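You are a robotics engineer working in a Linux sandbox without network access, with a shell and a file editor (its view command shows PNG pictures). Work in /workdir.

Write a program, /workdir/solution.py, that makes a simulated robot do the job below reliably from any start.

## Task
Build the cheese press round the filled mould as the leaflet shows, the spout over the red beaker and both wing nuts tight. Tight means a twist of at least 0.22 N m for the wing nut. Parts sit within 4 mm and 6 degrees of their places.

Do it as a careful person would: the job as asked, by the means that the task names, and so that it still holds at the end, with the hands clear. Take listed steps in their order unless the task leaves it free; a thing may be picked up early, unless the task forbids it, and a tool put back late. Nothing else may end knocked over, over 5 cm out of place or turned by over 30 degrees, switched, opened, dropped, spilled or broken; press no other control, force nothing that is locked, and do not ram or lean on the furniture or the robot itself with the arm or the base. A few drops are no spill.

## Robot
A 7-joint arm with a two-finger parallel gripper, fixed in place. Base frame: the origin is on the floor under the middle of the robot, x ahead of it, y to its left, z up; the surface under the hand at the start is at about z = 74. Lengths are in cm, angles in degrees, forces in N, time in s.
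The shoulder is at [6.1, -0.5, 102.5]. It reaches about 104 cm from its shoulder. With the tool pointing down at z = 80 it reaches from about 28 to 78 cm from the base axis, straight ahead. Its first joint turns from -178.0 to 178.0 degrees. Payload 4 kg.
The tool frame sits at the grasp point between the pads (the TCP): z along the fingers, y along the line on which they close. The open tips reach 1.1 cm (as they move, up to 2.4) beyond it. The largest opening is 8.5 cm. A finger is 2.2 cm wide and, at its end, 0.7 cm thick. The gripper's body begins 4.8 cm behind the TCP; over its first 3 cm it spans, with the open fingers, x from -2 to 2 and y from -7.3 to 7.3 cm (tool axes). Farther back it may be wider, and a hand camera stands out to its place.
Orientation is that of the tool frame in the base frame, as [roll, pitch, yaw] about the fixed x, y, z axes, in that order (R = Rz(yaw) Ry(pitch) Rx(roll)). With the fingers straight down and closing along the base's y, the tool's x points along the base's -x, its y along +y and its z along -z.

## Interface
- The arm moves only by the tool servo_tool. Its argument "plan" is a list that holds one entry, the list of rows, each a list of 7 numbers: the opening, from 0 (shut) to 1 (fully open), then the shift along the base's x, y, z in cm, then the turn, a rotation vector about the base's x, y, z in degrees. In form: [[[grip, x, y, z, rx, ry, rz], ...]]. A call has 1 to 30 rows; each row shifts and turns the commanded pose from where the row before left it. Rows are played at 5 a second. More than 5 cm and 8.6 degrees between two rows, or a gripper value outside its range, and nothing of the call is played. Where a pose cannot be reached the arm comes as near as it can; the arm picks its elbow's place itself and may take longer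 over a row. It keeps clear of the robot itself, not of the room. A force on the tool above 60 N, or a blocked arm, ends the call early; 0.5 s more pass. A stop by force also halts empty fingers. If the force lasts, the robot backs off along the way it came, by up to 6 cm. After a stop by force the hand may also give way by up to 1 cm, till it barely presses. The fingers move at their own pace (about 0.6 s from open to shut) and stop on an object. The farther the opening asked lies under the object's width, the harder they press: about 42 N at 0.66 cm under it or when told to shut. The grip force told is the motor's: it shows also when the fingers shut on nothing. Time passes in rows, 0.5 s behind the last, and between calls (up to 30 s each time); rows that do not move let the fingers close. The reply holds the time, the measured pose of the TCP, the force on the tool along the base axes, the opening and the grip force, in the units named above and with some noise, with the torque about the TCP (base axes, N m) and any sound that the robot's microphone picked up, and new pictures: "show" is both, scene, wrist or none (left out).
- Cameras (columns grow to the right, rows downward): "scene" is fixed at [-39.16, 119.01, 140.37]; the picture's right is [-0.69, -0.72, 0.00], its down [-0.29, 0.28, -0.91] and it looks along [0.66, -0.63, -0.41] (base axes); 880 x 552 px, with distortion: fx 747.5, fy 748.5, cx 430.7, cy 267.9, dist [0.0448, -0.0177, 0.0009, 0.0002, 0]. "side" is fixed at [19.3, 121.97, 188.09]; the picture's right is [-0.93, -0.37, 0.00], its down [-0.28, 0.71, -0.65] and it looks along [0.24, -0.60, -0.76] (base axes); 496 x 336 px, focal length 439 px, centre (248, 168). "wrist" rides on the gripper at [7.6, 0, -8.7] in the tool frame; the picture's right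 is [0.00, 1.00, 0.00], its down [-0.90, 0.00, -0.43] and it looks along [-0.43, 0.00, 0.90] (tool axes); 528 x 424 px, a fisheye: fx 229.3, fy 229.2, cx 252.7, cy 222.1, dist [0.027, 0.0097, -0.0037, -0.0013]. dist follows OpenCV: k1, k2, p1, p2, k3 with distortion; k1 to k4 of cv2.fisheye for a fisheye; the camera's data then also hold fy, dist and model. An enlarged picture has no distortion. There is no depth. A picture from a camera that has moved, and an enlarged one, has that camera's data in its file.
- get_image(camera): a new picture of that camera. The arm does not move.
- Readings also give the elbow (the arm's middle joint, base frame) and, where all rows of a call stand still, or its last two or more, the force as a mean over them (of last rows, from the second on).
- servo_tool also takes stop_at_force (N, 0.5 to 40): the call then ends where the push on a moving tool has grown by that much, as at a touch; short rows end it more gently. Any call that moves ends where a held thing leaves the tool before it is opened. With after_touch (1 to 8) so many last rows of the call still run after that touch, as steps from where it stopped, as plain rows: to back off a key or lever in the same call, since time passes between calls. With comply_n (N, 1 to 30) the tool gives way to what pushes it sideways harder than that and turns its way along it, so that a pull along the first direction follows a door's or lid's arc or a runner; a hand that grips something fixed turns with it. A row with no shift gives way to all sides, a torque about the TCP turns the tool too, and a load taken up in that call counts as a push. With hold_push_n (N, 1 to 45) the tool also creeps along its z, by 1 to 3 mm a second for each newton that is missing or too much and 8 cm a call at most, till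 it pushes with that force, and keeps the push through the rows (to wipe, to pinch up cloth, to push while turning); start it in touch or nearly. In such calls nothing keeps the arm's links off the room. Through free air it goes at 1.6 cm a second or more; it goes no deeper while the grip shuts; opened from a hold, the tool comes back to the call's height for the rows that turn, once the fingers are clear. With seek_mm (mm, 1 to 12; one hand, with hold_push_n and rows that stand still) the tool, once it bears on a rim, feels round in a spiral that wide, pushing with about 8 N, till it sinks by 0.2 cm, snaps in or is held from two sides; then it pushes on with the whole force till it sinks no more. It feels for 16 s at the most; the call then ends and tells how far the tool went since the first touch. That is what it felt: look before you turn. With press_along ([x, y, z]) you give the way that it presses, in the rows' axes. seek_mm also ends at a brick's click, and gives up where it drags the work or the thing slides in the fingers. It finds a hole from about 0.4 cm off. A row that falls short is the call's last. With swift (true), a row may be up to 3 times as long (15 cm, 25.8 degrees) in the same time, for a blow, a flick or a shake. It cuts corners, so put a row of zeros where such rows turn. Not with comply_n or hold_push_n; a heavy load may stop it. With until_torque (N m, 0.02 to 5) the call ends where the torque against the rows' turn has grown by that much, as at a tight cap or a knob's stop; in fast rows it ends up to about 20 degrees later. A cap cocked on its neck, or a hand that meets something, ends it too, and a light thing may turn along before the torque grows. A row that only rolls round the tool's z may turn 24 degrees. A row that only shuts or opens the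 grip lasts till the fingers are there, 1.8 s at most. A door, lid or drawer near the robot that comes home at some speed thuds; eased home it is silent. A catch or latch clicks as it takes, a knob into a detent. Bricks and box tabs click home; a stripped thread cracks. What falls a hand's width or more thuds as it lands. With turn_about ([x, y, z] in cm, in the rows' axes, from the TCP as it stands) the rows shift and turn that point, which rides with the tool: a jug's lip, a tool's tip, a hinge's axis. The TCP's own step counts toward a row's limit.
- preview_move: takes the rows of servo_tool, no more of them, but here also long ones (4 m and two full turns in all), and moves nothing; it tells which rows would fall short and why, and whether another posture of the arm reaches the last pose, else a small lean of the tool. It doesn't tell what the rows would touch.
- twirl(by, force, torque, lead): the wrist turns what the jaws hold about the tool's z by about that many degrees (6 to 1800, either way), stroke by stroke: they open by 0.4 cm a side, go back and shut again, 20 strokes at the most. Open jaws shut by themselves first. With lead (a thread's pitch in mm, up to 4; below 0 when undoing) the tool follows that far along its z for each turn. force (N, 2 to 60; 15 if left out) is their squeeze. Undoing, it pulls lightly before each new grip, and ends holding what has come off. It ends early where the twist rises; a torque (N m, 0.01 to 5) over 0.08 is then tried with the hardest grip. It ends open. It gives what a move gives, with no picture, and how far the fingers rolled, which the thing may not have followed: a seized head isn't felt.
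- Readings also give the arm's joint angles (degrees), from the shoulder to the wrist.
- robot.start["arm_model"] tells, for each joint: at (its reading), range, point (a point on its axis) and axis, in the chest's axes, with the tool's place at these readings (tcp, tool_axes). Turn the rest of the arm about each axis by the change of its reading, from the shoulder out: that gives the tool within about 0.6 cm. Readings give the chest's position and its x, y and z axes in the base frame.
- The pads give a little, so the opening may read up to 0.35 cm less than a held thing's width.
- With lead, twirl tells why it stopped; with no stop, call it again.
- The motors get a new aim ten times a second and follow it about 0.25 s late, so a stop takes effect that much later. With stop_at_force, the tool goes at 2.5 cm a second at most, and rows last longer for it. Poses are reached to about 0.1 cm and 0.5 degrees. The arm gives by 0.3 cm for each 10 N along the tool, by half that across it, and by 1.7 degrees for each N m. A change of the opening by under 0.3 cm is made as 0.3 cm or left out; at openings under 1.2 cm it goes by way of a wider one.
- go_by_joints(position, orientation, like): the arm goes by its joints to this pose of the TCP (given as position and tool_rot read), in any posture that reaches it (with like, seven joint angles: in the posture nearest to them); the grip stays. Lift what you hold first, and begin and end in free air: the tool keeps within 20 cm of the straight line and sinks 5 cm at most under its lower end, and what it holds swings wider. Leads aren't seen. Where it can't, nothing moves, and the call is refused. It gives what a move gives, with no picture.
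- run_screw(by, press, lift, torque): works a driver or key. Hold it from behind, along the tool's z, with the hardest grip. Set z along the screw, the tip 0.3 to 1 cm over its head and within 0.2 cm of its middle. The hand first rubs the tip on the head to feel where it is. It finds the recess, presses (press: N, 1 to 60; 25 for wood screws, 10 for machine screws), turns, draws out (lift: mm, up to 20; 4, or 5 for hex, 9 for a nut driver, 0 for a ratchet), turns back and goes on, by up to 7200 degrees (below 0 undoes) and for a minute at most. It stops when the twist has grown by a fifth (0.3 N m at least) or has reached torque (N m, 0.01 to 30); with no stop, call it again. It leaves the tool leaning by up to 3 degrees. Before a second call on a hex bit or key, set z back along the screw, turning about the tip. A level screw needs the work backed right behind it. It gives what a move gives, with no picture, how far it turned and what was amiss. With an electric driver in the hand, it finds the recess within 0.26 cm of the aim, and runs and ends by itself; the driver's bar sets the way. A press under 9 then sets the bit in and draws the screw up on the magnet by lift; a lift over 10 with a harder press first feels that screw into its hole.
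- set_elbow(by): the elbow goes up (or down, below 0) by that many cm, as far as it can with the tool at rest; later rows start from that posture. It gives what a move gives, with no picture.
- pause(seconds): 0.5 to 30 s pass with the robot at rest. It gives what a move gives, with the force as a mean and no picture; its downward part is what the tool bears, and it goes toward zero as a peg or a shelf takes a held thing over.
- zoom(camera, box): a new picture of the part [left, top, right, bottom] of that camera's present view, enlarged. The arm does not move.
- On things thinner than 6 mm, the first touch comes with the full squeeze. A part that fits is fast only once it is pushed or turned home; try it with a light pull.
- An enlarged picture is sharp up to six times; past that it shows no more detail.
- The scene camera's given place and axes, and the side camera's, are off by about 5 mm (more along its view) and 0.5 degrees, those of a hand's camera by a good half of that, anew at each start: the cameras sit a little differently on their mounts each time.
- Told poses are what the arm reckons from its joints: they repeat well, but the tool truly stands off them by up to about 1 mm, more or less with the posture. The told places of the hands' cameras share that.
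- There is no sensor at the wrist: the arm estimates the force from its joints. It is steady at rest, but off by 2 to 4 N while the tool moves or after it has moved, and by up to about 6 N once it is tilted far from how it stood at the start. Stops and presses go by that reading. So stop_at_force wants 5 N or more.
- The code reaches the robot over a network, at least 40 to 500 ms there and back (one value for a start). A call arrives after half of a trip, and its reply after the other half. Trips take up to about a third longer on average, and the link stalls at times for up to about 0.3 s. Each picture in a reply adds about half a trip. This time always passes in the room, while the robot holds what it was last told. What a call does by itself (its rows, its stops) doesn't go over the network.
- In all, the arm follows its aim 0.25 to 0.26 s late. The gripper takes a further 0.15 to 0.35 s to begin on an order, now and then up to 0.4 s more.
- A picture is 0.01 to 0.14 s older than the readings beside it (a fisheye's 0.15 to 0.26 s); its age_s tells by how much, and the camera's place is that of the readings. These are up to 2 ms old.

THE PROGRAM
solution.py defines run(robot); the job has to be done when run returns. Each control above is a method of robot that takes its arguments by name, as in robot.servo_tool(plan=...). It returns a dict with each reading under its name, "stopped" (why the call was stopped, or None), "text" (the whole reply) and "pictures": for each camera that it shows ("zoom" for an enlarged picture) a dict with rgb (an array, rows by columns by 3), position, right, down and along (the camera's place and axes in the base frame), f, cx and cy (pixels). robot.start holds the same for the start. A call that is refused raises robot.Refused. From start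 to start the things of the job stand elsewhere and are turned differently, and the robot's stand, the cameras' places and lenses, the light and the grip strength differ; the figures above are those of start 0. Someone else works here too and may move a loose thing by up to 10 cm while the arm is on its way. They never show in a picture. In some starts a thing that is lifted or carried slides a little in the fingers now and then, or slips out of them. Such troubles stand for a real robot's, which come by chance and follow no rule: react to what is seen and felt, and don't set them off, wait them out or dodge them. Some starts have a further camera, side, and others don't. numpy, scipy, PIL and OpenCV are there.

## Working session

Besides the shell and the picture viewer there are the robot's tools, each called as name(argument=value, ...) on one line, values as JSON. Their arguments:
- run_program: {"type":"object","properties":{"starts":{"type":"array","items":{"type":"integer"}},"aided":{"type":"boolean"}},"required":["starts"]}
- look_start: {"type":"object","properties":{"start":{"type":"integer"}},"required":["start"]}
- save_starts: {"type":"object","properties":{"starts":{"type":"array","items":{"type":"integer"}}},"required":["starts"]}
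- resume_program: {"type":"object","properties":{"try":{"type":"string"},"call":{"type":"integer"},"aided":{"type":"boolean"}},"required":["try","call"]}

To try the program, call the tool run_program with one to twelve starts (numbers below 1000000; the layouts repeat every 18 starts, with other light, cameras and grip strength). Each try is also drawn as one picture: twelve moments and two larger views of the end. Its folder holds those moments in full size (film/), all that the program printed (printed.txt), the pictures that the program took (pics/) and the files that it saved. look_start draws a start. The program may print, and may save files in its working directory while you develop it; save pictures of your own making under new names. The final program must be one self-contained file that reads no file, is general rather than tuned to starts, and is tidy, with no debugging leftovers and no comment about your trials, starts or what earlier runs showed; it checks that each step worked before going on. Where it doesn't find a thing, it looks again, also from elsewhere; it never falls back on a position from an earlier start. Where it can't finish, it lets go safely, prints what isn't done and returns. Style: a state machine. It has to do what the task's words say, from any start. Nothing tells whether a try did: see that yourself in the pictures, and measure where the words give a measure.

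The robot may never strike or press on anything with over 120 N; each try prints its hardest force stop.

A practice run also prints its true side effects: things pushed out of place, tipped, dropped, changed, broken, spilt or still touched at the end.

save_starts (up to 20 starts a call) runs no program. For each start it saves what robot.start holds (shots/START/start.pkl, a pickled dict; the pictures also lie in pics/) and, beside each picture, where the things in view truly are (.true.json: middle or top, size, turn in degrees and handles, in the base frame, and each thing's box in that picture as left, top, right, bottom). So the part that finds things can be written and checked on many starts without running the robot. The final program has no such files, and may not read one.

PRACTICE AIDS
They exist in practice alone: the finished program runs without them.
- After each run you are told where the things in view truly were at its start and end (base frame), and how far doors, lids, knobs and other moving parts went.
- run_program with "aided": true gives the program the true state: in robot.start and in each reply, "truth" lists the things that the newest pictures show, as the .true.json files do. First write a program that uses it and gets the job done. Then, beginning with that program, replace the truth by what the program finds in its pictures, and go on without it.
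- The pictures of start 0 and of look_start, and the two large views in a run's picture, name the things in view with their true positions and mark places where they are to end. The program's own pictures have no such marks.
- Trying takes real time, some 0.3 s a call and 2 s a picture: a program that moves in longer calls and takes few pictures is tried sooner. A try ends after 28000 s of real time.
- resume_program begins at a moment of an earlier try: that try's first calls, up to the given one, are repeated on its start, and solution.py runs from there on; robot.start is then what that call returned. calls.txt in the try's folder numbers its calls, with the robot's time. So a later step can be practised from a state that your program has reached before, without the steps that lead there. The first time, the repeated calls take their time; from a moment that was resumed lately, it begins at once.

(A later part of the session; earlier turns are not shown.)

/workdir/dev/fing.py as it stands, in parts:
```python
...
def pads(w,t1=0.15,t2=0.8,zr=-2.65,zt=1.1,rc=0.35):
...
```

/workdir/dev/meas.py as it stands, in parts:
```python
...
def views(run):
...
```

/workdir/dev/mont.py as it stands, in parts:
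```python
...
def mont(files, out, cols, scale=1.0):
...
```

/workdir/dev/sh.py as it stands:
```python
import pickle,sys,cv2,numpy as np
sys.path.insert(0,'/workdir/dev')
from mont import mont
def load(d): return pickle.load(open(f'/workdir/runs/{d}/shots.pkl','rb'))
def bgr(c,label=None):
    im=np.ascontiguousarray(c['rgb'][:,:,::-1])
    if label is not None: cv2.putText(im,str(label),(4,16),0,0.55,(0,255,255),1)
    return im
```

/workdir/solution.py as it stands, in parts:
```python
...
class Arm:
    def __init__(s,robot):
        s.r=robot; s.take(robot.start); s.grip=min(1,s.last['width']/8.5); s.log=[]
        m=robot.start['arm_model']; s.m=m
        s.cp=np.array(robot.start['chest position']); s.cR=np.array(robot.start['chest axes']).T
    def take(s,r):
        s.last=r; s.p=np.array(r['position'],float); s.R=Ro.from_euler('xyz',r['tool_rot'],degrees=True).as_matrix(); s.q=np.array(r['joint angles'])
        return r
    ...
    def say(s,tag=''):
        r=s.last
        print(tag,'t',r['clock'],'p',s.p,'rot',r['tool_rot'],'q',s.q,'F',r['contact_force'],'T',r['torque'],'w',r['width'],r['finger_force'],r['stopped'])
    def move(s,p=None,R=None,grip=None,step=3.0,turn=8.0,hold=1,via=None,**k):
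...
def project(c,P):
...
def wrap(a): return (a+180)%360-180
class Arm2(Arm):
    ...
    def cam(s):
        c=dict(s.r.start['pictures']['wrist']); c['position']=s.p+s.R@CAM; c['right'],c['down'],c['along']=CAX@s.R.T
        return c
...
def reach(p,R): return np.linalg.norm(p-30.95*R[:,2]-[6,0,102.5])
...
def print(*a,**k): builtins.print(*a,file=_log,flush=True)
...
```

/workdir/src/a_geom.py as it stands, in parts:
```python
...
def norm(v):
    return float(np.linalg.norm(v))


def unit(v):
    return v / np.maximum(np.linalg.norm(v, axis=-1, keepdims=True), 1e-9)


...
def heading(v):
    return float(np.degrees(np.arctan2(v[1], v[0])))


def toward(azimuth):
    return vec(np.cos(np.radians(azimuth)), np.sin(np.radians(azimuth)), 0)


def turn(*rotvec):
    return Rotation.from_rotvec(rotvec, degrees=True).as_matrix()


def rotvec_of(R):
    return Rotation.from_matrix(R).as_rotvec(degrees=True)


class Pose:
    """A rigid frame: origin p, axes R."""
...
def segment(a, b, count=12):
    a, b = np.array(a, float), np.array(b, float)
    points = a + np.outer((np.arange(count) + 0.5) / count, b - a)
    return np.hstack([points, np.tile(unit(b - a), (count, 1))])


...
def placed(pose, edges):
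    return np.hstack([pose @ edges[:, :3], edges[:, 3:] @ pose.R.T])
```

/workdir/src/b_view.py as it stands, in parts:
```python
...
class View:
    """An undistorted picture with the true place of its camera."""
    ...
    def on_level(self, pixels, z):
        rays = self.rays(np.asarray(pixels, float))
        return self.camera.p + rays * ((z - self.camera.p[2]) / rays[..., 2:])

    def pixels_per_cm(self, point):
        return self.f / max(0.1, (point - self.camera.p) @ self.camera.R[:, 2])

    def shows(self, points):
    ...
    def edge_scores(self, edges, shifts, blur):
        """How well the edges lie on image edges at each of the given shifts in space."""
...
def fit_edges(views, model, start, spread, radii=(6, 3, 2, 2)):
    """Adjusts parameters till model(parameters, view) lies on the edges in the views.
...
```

View /workdir/v/a.png

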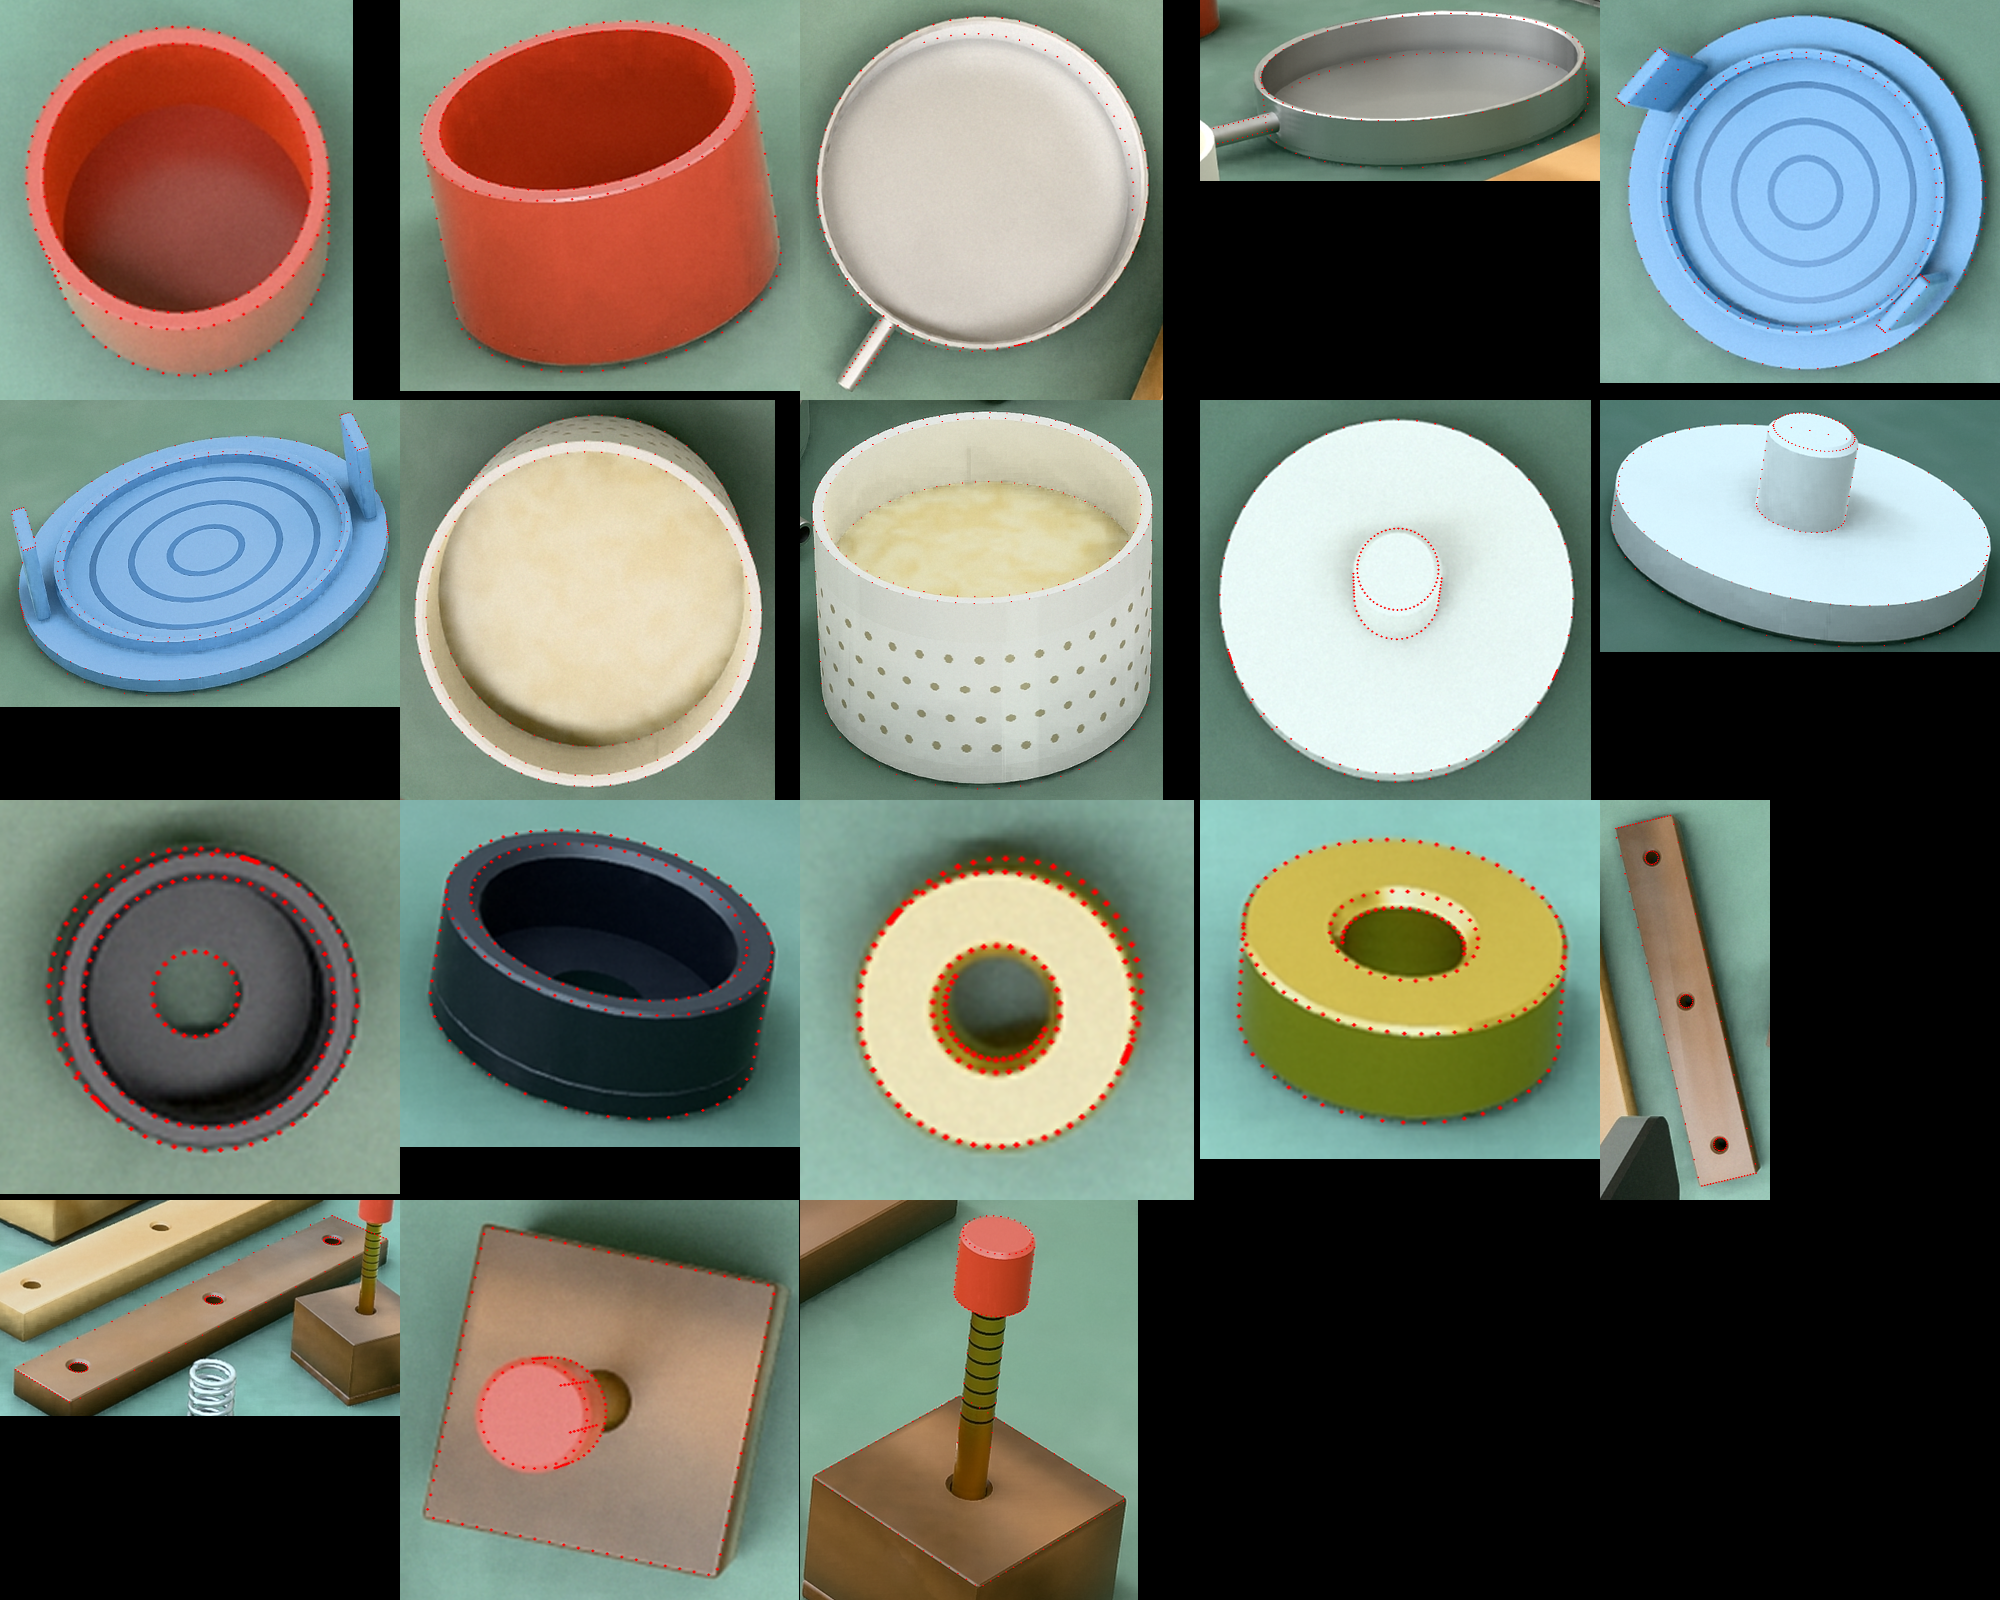

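```bash
cd /workdir
cat > dev/m3.py <<'E'
exec(open('/workdir/dev/meas.py').read())
def ortho(v,c,half,z,n=500):
    a=(np.arange(n)+.5)/n*2*half-half; X,Y=np.meshgrid(a,-a)
    P=np.stack([X+c[0],Y+c[1],np.full_like(X,z)],-1)
    return cv2.remap(v.rgb[:,:,::-1],v.project(P).astype(np.float32),None,cv2.INTER_CUBIC)
def grid(im,half):
    n=im.shape[0]
    for k in np.arange(-half,half+.01,.5):
        u=int((k+half)/2/half*n); col=(0,0,255) if abs(k)<1e-6 else (90,90,90)
        for t in range(0,n,6): im[t,min(u,n-1)]=col; im[min(u,n-1),t]=col
    return im
if __name__=='__main__':
  ims=[]
  for s in (0,2,7,10,12):
    for v in views(f'005_start{s}'):
        if v.kind!='wrist' or v.f<800 or v.tag.startswith('fing'): continue
        hsv=cv2.cvtColor(v.rgb,cv2.COLOR_RGB2HSV); m=((hsv[...,1]<28)&(hsv[...,2]>170)).astype(np.uint8)
        m=cv2.morphologyEx(m,cv2.MORPH_CLOSE,np.ones((7,7)))
        n,l,st,ce=cv2.connectedComponentsWithStats(m)
        for k in range(1,n):
            P=v.on_level(ce[k],74.8); ppc=v.pixels_per_cm(P)
            if 2<st[k,4]/ppc**2<7 and st[k,:2].min()>0 and (st[k,:2]+st[k,2:4]).max()<527 and max(st[k,2:4])/ppc>3.3:
                yy,xx=np.nonzero(l==k); Q=v.on_level(np.c_[xx,yy],75.0)[:,:2]; w,e=np.linalg.eigh(np.cov(Q.T))
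                if w[1]<1.2: continue
                im=ortho(v,P,3,75.0,600); a=heading(e[:,1])
                im=cv2.warpAffine(im,cv2.getRotationMatrix2D((299.5,299.5),-a,1),(600,600))
                d=turn(0,0,-a)@(v.camera.p-P); print(s,v.tag,P,a,d); ims.append(grid(im,3))
  mont(ims[:6],'v/a.png',3)
E
python3 dev/m3.py
```

```text
Traceback (most recent call last):
  File "/workdir/dev/m3.py", line 28, in <module>
    mont(ims[:6],'v/a.png',3)
    ~~~~^^^^^^^^^^^^^^^^^^^^^
  File "/workdir/dev/mont.py", line 5, in mont
    h=max(i.shape[0] for i in ims); w=max(i.shape[1] for i in ims)
ValueError: max() iterable argument is empty
```

View /workdir/v/a.png

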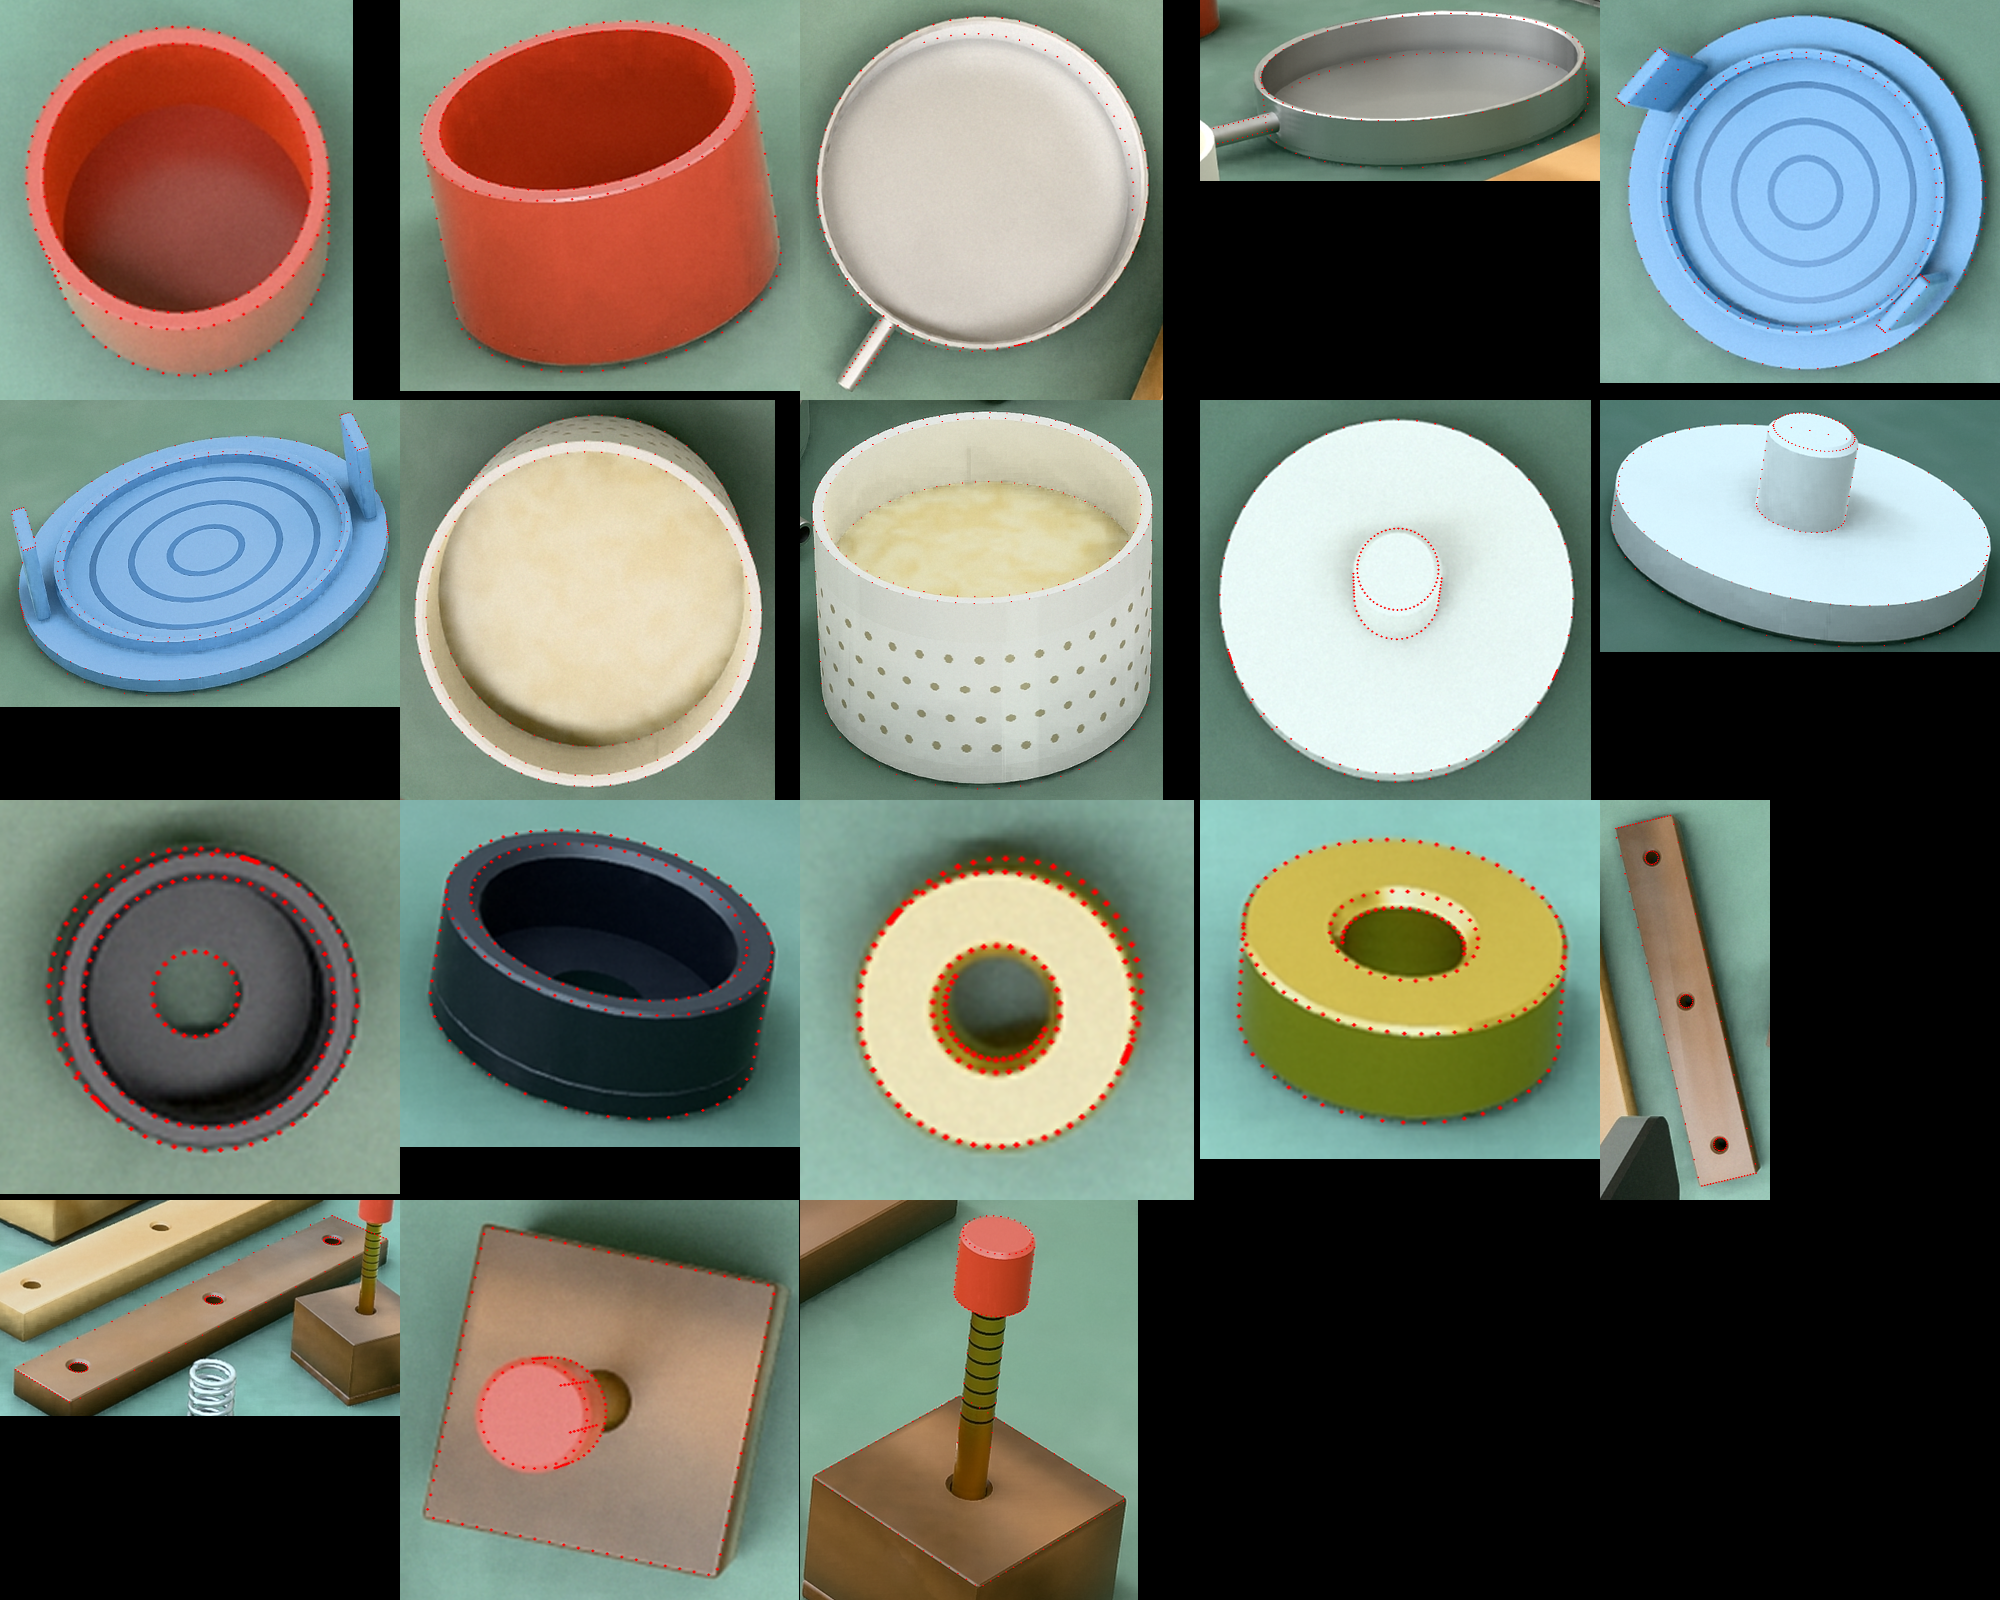

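```bash
cd /workdir; cat > src/c_hand.py <<'E'
# ---------------------------------------------------------------- the hand

FULL_OPENING = 8.54
PAD_HALF_WIDTH = 1.1


def tip_reach(opening):
    """How far the finger tips stand beyond the TCP at this opening."""
    return np.sqrt(5.75 ** 2 - (opening / 2 - 0.57) ** 2) - 3.3


def hand_axes(azimuth, tilt=0.0):
    """Fingers down with the camera toward the azimuth; a tilt points the fingers that way too."""
    return turn(0, 0, azimuth) @ turn(0, -tilt, 0) @ np.diag([1.0, -1.0, -1.0])


def hand_azimuth(R):
    return heading(R[:, 1]) + 90


def pad_edges():
    """The edges of the fully open pads that the hand's camera sees."""
    parts = []
    for side in (-1, 1):
        face, rubber, back = side * (FULL_OPENING / 2 + vec(0, 0.155, 0.662))
        parts += [segment((1.1, rubber, -2.4), (1.1, rubber, 0.6), 20),
                  segment((1.1, back, -2.4), (1.1, back, -0.3), 14),
                  segment((1.1, rubber, -2.657), (1.1, back, -2.657), 10),
                  segment((-1.1, face, -2.0), (-1.1, face, 0.6), 20),
                  segment((-0.6, face, 1.1), (0.6, face, 1.1), 14),
                  segment((1.0, rubber, 0.879), (1.0, back, 0.879), 10)]
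    return np.vstack(parts)


def hand_boxes(opening):
    """Boxes in the tool frame behind which the hand's camera sees nothing."""
    tip, half = tip_reach(opening), opening / 2
    boxes = [((-4, -4.2, -14), (2.1, 4.2, -4.7))]
    for side in (-1, 1):
        for x, inner, outer, rear, front in ((1.17, half - 0.06, half + 0.75, tip - 3.85, tip + 0.06),
                                             (0.85, half, half + 1.45, tip - 3.85, tip - 0.4),
                                             (2.1, half - 0.1, half + 4.0, -9.0, tip - 3.5),
                                             (2.1, half / 2, half, -9.0, tip - 5.0)):
            low, high = sorted((side * inner, side * outer))
            boxes.append(((-x, low, rear), (x, high, front)))
    return boxes


def hand_spheres(opening):
    """The hand and wrist as rows [centre, radius] in the tool frame."""
    tip, half = tip_reach(opening), opening / 2
    swing = tip - 1.1
    rows = [(0, 0, -z, 3.9) for z in (11, 14, 17)] + [(0, 0, -z, 4.8) for z in (21, 26, 31)]
    rows += [(0, y, z, 2.1) for y in (-1.7, 0, 1.7) for z in (-6.8, -8.5)]
    rows += [(-4.6, y, z, 1.4) for y in (-0.9, 0.9) for z in (-8.5, -9.7, -10.9)]
    rows += [(8.1, 0, -9.6, 2.3), (5.4, 0, -11.2, 1.2)] + [(6.2, y, -14.6, 2.0) for y in (-2.8, 0, 2.8)]
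    for side in (-1, 1):
        rows += [(x, side * (half + 0.35), tip - z, 0.35) for x in (-0.7, 0, 0.7) for z in (0.4, 1.1, 2, 3.2)]
        rows += [(0, side * (half + 0.65), tip - z, 0.75) for z in (1.3, 2.3, 3.3)]
        for x in (-0.9, 0.9):
            rows += [(x * 1.3, side * (half + 0.8), tip - 4.4, 0.9), (x, side * (half + 2.4), tip - 5.0, 0.85),
                     (x, side * (half / 2 + 4.3), 1.4 * swing - 6.9, 0.85), (x, side * 6.1, 2 * swing - 8.7, 0.85)]
    return np.array(rows, float)


E
cat > src/d_arm.py <<'E'
# ---------------------------------------------------------------- the arm

class Setback(Exception):
    """A step did not go as it should; the state machine decides what follows."""


class Arm:
    """Moves, grips and takes pictures, and knows which poses it can reach."""

    def __init__(self, robot):
        self.robot = robot
        start = robot.start
        points = np.array(start["arm_model"]["point"])
        self.shoulder = vec(*start["chest position"]) + vec(*points[0, :2], points[1, 2])
        self.upper, self.fore = norm(points[3] - points[1]), norm(points[5] - points[3])
        self.hand = norm(start["arm_model"]["tcp"] - points[5])
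        self.lens = start["pictures"]["wrist"]
        self.opening = FULL_OPENING
        self.read(start)
        self.told_mount = self.tool.inv() @ camera_of(self.lens)
        self.mount = self.told_mount

    def read(self, reply):
        self.reply = reply
        self.tool = Pose(reply["position"], Rotation.from_euler("xyz", reply["tool_rot"], degrees=True).as_matrix())
        self.width, self.joints = reply["width"], vec(*reply["joint angles"])
        self.force, self.torque = vec(*reply["contact_force"]), vec(*reply["torque"])
        return reply

    # reach

    def bearing(self, point):
        return heading(point - self.shoulder)

    def posture(self, points, axes):
        """Wrist, elbow and joint angles for arrays of tool poses, with the elbow on top."""
        wrist = points - self.hand * axes[:, :, 2]
        span = np.linalg.norm(wrist - self.shoulder, axis=1)
        line = unit(wrist - self.shoulder)
        left = unit(np.cross(UP, line))
        cosine = np.clip((self.upper ** 2 + span ** 2 - self.fore ** 2) / (2 * self.upper * span), -1, 1)[:, None]
        upper = cosine * line + np.sqrt(1 - cosine ** 2) * np.cross(line, left)
        elbow = self.shoulder + self.upper * upper
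        fore = unit(wrist - elbow)
        hinge = unit(np.cross(fore, axes[:, :, 2]) + 1e-6 * left)
        hinge *= np.where((hinge * left).sum(1) < -0.2, -1, 1)[:, None]

        def angle(a, b, axis):
            return np.degrees(np.arctan2((np.cross(a, b) * axis).sum(-1), (a * b).sum(-1)))

        joints = np.c_[np.degrees(np.arctan2(line[:, 1], line[:, 0])), angle(UP, upper, left), 0 * span,
                       angle(upper, fore, left), -angle(left, hinge, fore), angle(fore, axes[:, :, 2], hinge),
                       -angle(hinge, -axes[:, :, 1], axes[:, :, 2])]
        return wrist, elbow, joints

    def slack(self, points, axes):
        """How far each tool pose is inside the arm's limits, in about cm; below 0 it is out of reach."""
        wrist, _, joints = self.posture(points, axes)
        span = np.linalg.norm(wrist - self.shoulder, axis=1)
        return np.min([self.upper + self.fore - 0.7 - span, span - 26.5, (113 - abs(joints[:, 5])) / 4,
                       (160 - abs(joints[:, 6])) / 4], axis=0)

    def slack_at(self, pose):
        return float(self.slack(pose.p[None], pose.R[None])[0])

    def between(self, a, b, step, degrees, roll=None):
        """Poses from a to b, as arrays; the hand turns the way round that the last joint allows."""
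        first, last = (self.bearing(pose.p) + wrap(hand_azimuth(pose.R) - self.bearing(pose.p)) for pose in (a, b))
        if roll is not None:
            first += 360 * round((self.bearing(a.p) + roll - first) / 360)
        start = turn(0, 0, -first) @ a.R
        lean = rotvec_of(turn(0, 0, -last) @ b.R @ start.T)
        count = int(max(1, np.ceil(norm(b.p - a.p) / step), np.ceil((abs(last - first) + norm(lean)) / degrees)))
        t = np.linspace(0, 1, count + 1)[:, None]
        axes = (Rotation.from_rotvec((first + t * (last - first)) * UP, degrees=True)
                * Rotation.from_rotvec(t * lean, degrees=True)).as_matrix() @ start
        return a.p + t * (b.p - a.p), axes

    # motion

    def play(self, points, axes, rest=1, **options):
        """Leads the tool through the poses. Gives whether a stop ended it early."""
        grip = self.opening / FULL_OPENING
        turns = Rotation.from_matrix(axes[1:] @ axes[:-1].transpose(0, 2, 1)).as_rotvec(degrees=True)
        rows = np.c_[np.full(len(turns), grip), np.diff(points, axis=0), turns].tolist() + [[grip] + [0.0] * 6] * rest
        for first in range(0, len(rows), 30):
            if self.read(self.robot.servo_tool(plan=[rows[first:first + 30]], **options))["stopped"]:
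                return True
        return False

    def move(self, *goals, step=3.5, **options):
        points, axes = [self.tool.p[None]], [self.tool.R[None]]
        for index, (a, b) in enumerate(zip((self.tool,) + goals, goals)):
            leg = self.between(a, b, step, 8.2, None if index else self.joints[6])
            points.append(leg[0][1:])
            axes.append(leg[1][1:])
        return self.play(np.vstack(points), np.vstack(axes), **options)

    def grip(self, opening):
        self.opening = float(np.clip(opening, 0, FULL_OPENING))
        self.read(self.robot.servo_tool(plan=[[[self.opening / FULL_OPENING] + [0.0] * 6]]))

    # pictures

    def zoom(self, box):
        height, width = self.lens["rgb"].shape[:2]
        box = np.clip(np.round(box), 0, [width, height, width, height]).astype(int).tolist()
        picture = self.robot.zoom(camera="wrist", box=box)["pictures"]["zoom"]
        tool = camera_of(picture) @ self.told_mount.inv()
        return View(picture, tool @ self.mount, (tool, hand_boxes(self.width)))

    def look_at(self, points, margin):
        """An enlarged picture that holds these points with a margin in cm."""
        local = (self.tool @ self.mount).inv() @ np.atleast_2d(points)
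        ring = margin * np.array([toward(a) for a in range(0, 360, 45)])
        local = (local[:, None] + ring).reshape(-1, 3)
        local[:, 2] = np.maximum(local[:, 2], 0.55 * np.hypot(local[:, 0], local[:, 1]))
        lens = self.lens
        matrix = np.array([[lens["f"], 0, lens["cx"]], [0, lens["fy"], lens["cy"]], [0, 0, 1]])
        pixels = cv2.fisheye.distortPoints((local[:, :2] / local[:, 2:])[None], matrix, vec(*lens["dist"]))[0]
        low, high = pixels.min(0), pixels.max(0)
        grow = np.maximum(0, 30 - (high - low) / 2)
        return self.zoom([*(low - grow), *(high + grow)])

    def calibrate(self):
        """Finds where the hand's camera truly sits from the edges of the open pads."""
        edges = pad_edges()
        views = [self.look_at(self.tool @ edges[edges[:, 1] * side > 0, :3], 1.1) for side in (-1, 1)]
        for view in views:
            view.camera, view.hand = self.mount, None
        across, along = np.arange(-0.8, 0.81, 0.06), np.arange(-2.0, 2.01, 0.12)
        shifts = np.stack(np.meshgrid(across, across, along), -1).reshape(-1, 3) @ self.mount.R.T
        scores = sum(view.edge_scores(edges[view.shows(edges[:, :3])], shifts, 3) for view in views)
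        x, support = fit_edges(views, lambda x, view: lambda y: placed(Pose(y[:3], turn(*y[3:])), edges),
                               [*shifts[scores.argmax()], 0, 0, 0], vec(1, 1, 1, 0.4, 0.4, 0.4), (8, 5, 3, 2))
        if support > 0.75:
            self.mount = Pose(x[:3], turn(*x[3:])).inv() @ self.mount
        return support > 0.75


def camera_of(picture):
    u, _, v = np.linalg.svd(np.transpose([picture["right"], picture["down"], picture["along"]]))
    return Pose(picture["position"], u @ v)


E
cat > dev/dbg.py <<'E'


# ======================= DEV ONLY =======================
import pickle, time, builtins, traceback
np.set_printoptions(precision=2, suppress=True, linewidth=200)
_log = open('log.txt', 'w')
_shots = []
_clock = [0.0]
def log(*a): builtins.print(f'[{_clock[0]:.0f}]', *[round(float(x), 2) if isinstance(x, (float, np.floating)) else x for x in a], file=_log, flush=True)
_read = Arm.read
def read(self, reply):
    _clock[0] = reply['clock']
    return _read(self, reply)
Arm.read = read
_zoom = Arm.zoom
def zoom(self, box):
    v = _zoom(self, box); v.n = len(_shots)
    who = '/'.join(f.name for f in traceback.extract_stack()[-6:-1] if f.name not in ('look_at', 'run', '<module>', '<listcomp>', '_run_code','_run_module_as_main'))
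    _shots.append(dict(png=cv2.imencode('.jpg', v.rgb, [1, 97, cv2.IMWRITE_JPEG_SAMPLING_FACTOR, cv2.IMWRITE_JPEG_SAMPLING_FACTOR_444])[1], f=v.f, centre=v.centre, cam=(v.camera.p, v.camera.R), tool=(v.hand[0].p, v.hand[0].R), width=self.width, t=_clock[0], who=who, fits=[]))
    return v
Arm.zoom = zoom
def dump(): pickle.dump(_shots, open('shots.pkl', 'wb'))
def say(a, tag=''):
    r = a.reply; log(tag, 'p', a.tool.p, 'rot', r['tool_rot'], 'q', a.joints, 'F', a.force, 'T', a.torque, 'w', a.width, r['finger_force'], r['stopped'] or '')
def scene(a, P, rad=6):
    c = a.robot.start['pictures']['scene']; l = camera_of(c).inv() @ P; u, v = c['f'] * l[:2] / l[2] + [c['cx'], c['cy']]; h = max(46, c['f'] * rad / l[2])
    r = a.robot.zoom(camera='scene', box=[int(max(0, u - h * 1.59)), int(max(0, v - h)), int(min(880, u + h * 1.59)), int(min(552, v + h))])
    p = r['pictures']['zoom']; cam = camera_of(p)
    _shots.append(dict(png=cv2.imencode('.jpg', p['rgb'], [1, 92])[1], f=p['f'], centre=vec(p['cx'], p['cy']) - .5, cam=(cam.p, cam.R), tool=None, width=a.width, t=_clock[0], who='scene', fits=[]))
    log('scene shot', len(_shots) - 1)
E
cat > build.sh <<'E'
#!/bin/bash
cd /workdir
if [ -z "$1" ]; then cat src/*.py > solution.py; else cat src/*.py dev/dbg.py "$@" > solution.py; fi
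python3 -m py_compile solution.py
E
chmod +x build.sh
cat > dev/e1.py <<'E'
def run(robot):
    a=Arm(robot); say(a,'start'); log(a.upper,a.fore,a.hand,a.shoulder)
    a.move(Pose([a.tool.p[0],a.tool.p[1],106],a.tool.R))
    def station(b,r,tilt=25,z=109): return Pose(a.shoulder*[1,1,0]+toward(b)*r+UP*z,hand_axes(b,tilt))
    a.move(station(-25,56)); say(a); log(a.posture(a.tool.p[None],a.tool.R[None])[2])
    log(a.read(robot.set_elbow(by=30))['text'].replace('\n','; ')); say(a,'elbow')
    log('cal',a.calibrate(),a.mount.p,a.mount.R[:,2])
    for b in (-25,12,48):
        a.move(station(b,52)); say(a)
        V=[a.zoom([60,30,265,290]),a.zoom([240,30,445,290])]
        seen=[]
        for v in V:
            g=np.log(cv2.GaussianBlur(v.rgb,(0,0),1).astype(np.float32)+8); A=g[...,0]-g[...,1]; B=g[...,2]-g[...,1]
            gm=(A<-0.12)&(B<-0.05); A-=np.median(A[gm]); B-=np.median(B[gm]); L=g[...,1]-np.median(g[...,1][gm])
            m=((A>0.11)&(A<0.4)&(B>0.06)&(L>-0.2)).astype(np.uint8); m=cv2.morphologyEx(m,cv2.MORPH_CLOSE,np.ones((5,5)))
            n,l,st,ce=cv2.connectedComponentsWithStats(m)
            for k in range(1,n):
                P=v.on_level(ce[k],75.); ar=st[k,4]/v.pixels_per_cm(P)**2
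                ring=(cv2.dilate((l==k).astype(np.uint8),np.ones((13,13)))>0)&(l!=k)
                if 1.5<ar<14 and v.shows(P[None])[0] and np.mean(abs(A[ring])<0.1)>0.6 and abs(a.bearing(P)-b)<22 and all(norm(P-q)>2 for q in seen):
                    seen.append(P)
        for P in seen: a.look_at(P,3.5); log('metal',len(_shots)-1,P)
    # servo precision
    a.move(station(0,55,30,102)); say(a,'at'); 
    for d in ([0,0,0],[.02,0,0],[.02,0,0],[.02,0,0],[0,.02,0],[0,.02,0],[0,.02,0],[0,0,0],[-.05,-.05,0],[0,0,-.05]):
        a.read(robot.servo_tool(plan=[[[1,*d,0,0,0]]])); log(d,a.tool.p,a.reply['tool_rot'])
    for r,t in((60,30),(40,30),(70,30),(62,10)):
        G=station(20,r,t,102); a.move(G); log('err',a.tool.p-G.p,rotvec_of(a.tool.R@G.R.T),a.force)
        for k in range(2): a.move(G,rest=0); log('   err',a.tool.p-G.p,rotvec_of(a.tool.R@G.R.T))
    for rel,t in((60,30),(-90,30),(-140,20)):
        G=station(10,50,t,104); G.R=hand_axes(10+rel,t); a.move(G); log(a.joints,a.posture(a.tool.p[None],a.tool.R[None])[2])
        a.read(robot.set_elbow(by=30)); log('  ',a.joints,a.tool.p-G.p)
    for w in (4,2,1,0,3): a.grip(w); log(w,a.width,a.reply['finger_force'])
    dump()
E
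./build.sh dev/e1.py
```

```text
(no output)
```

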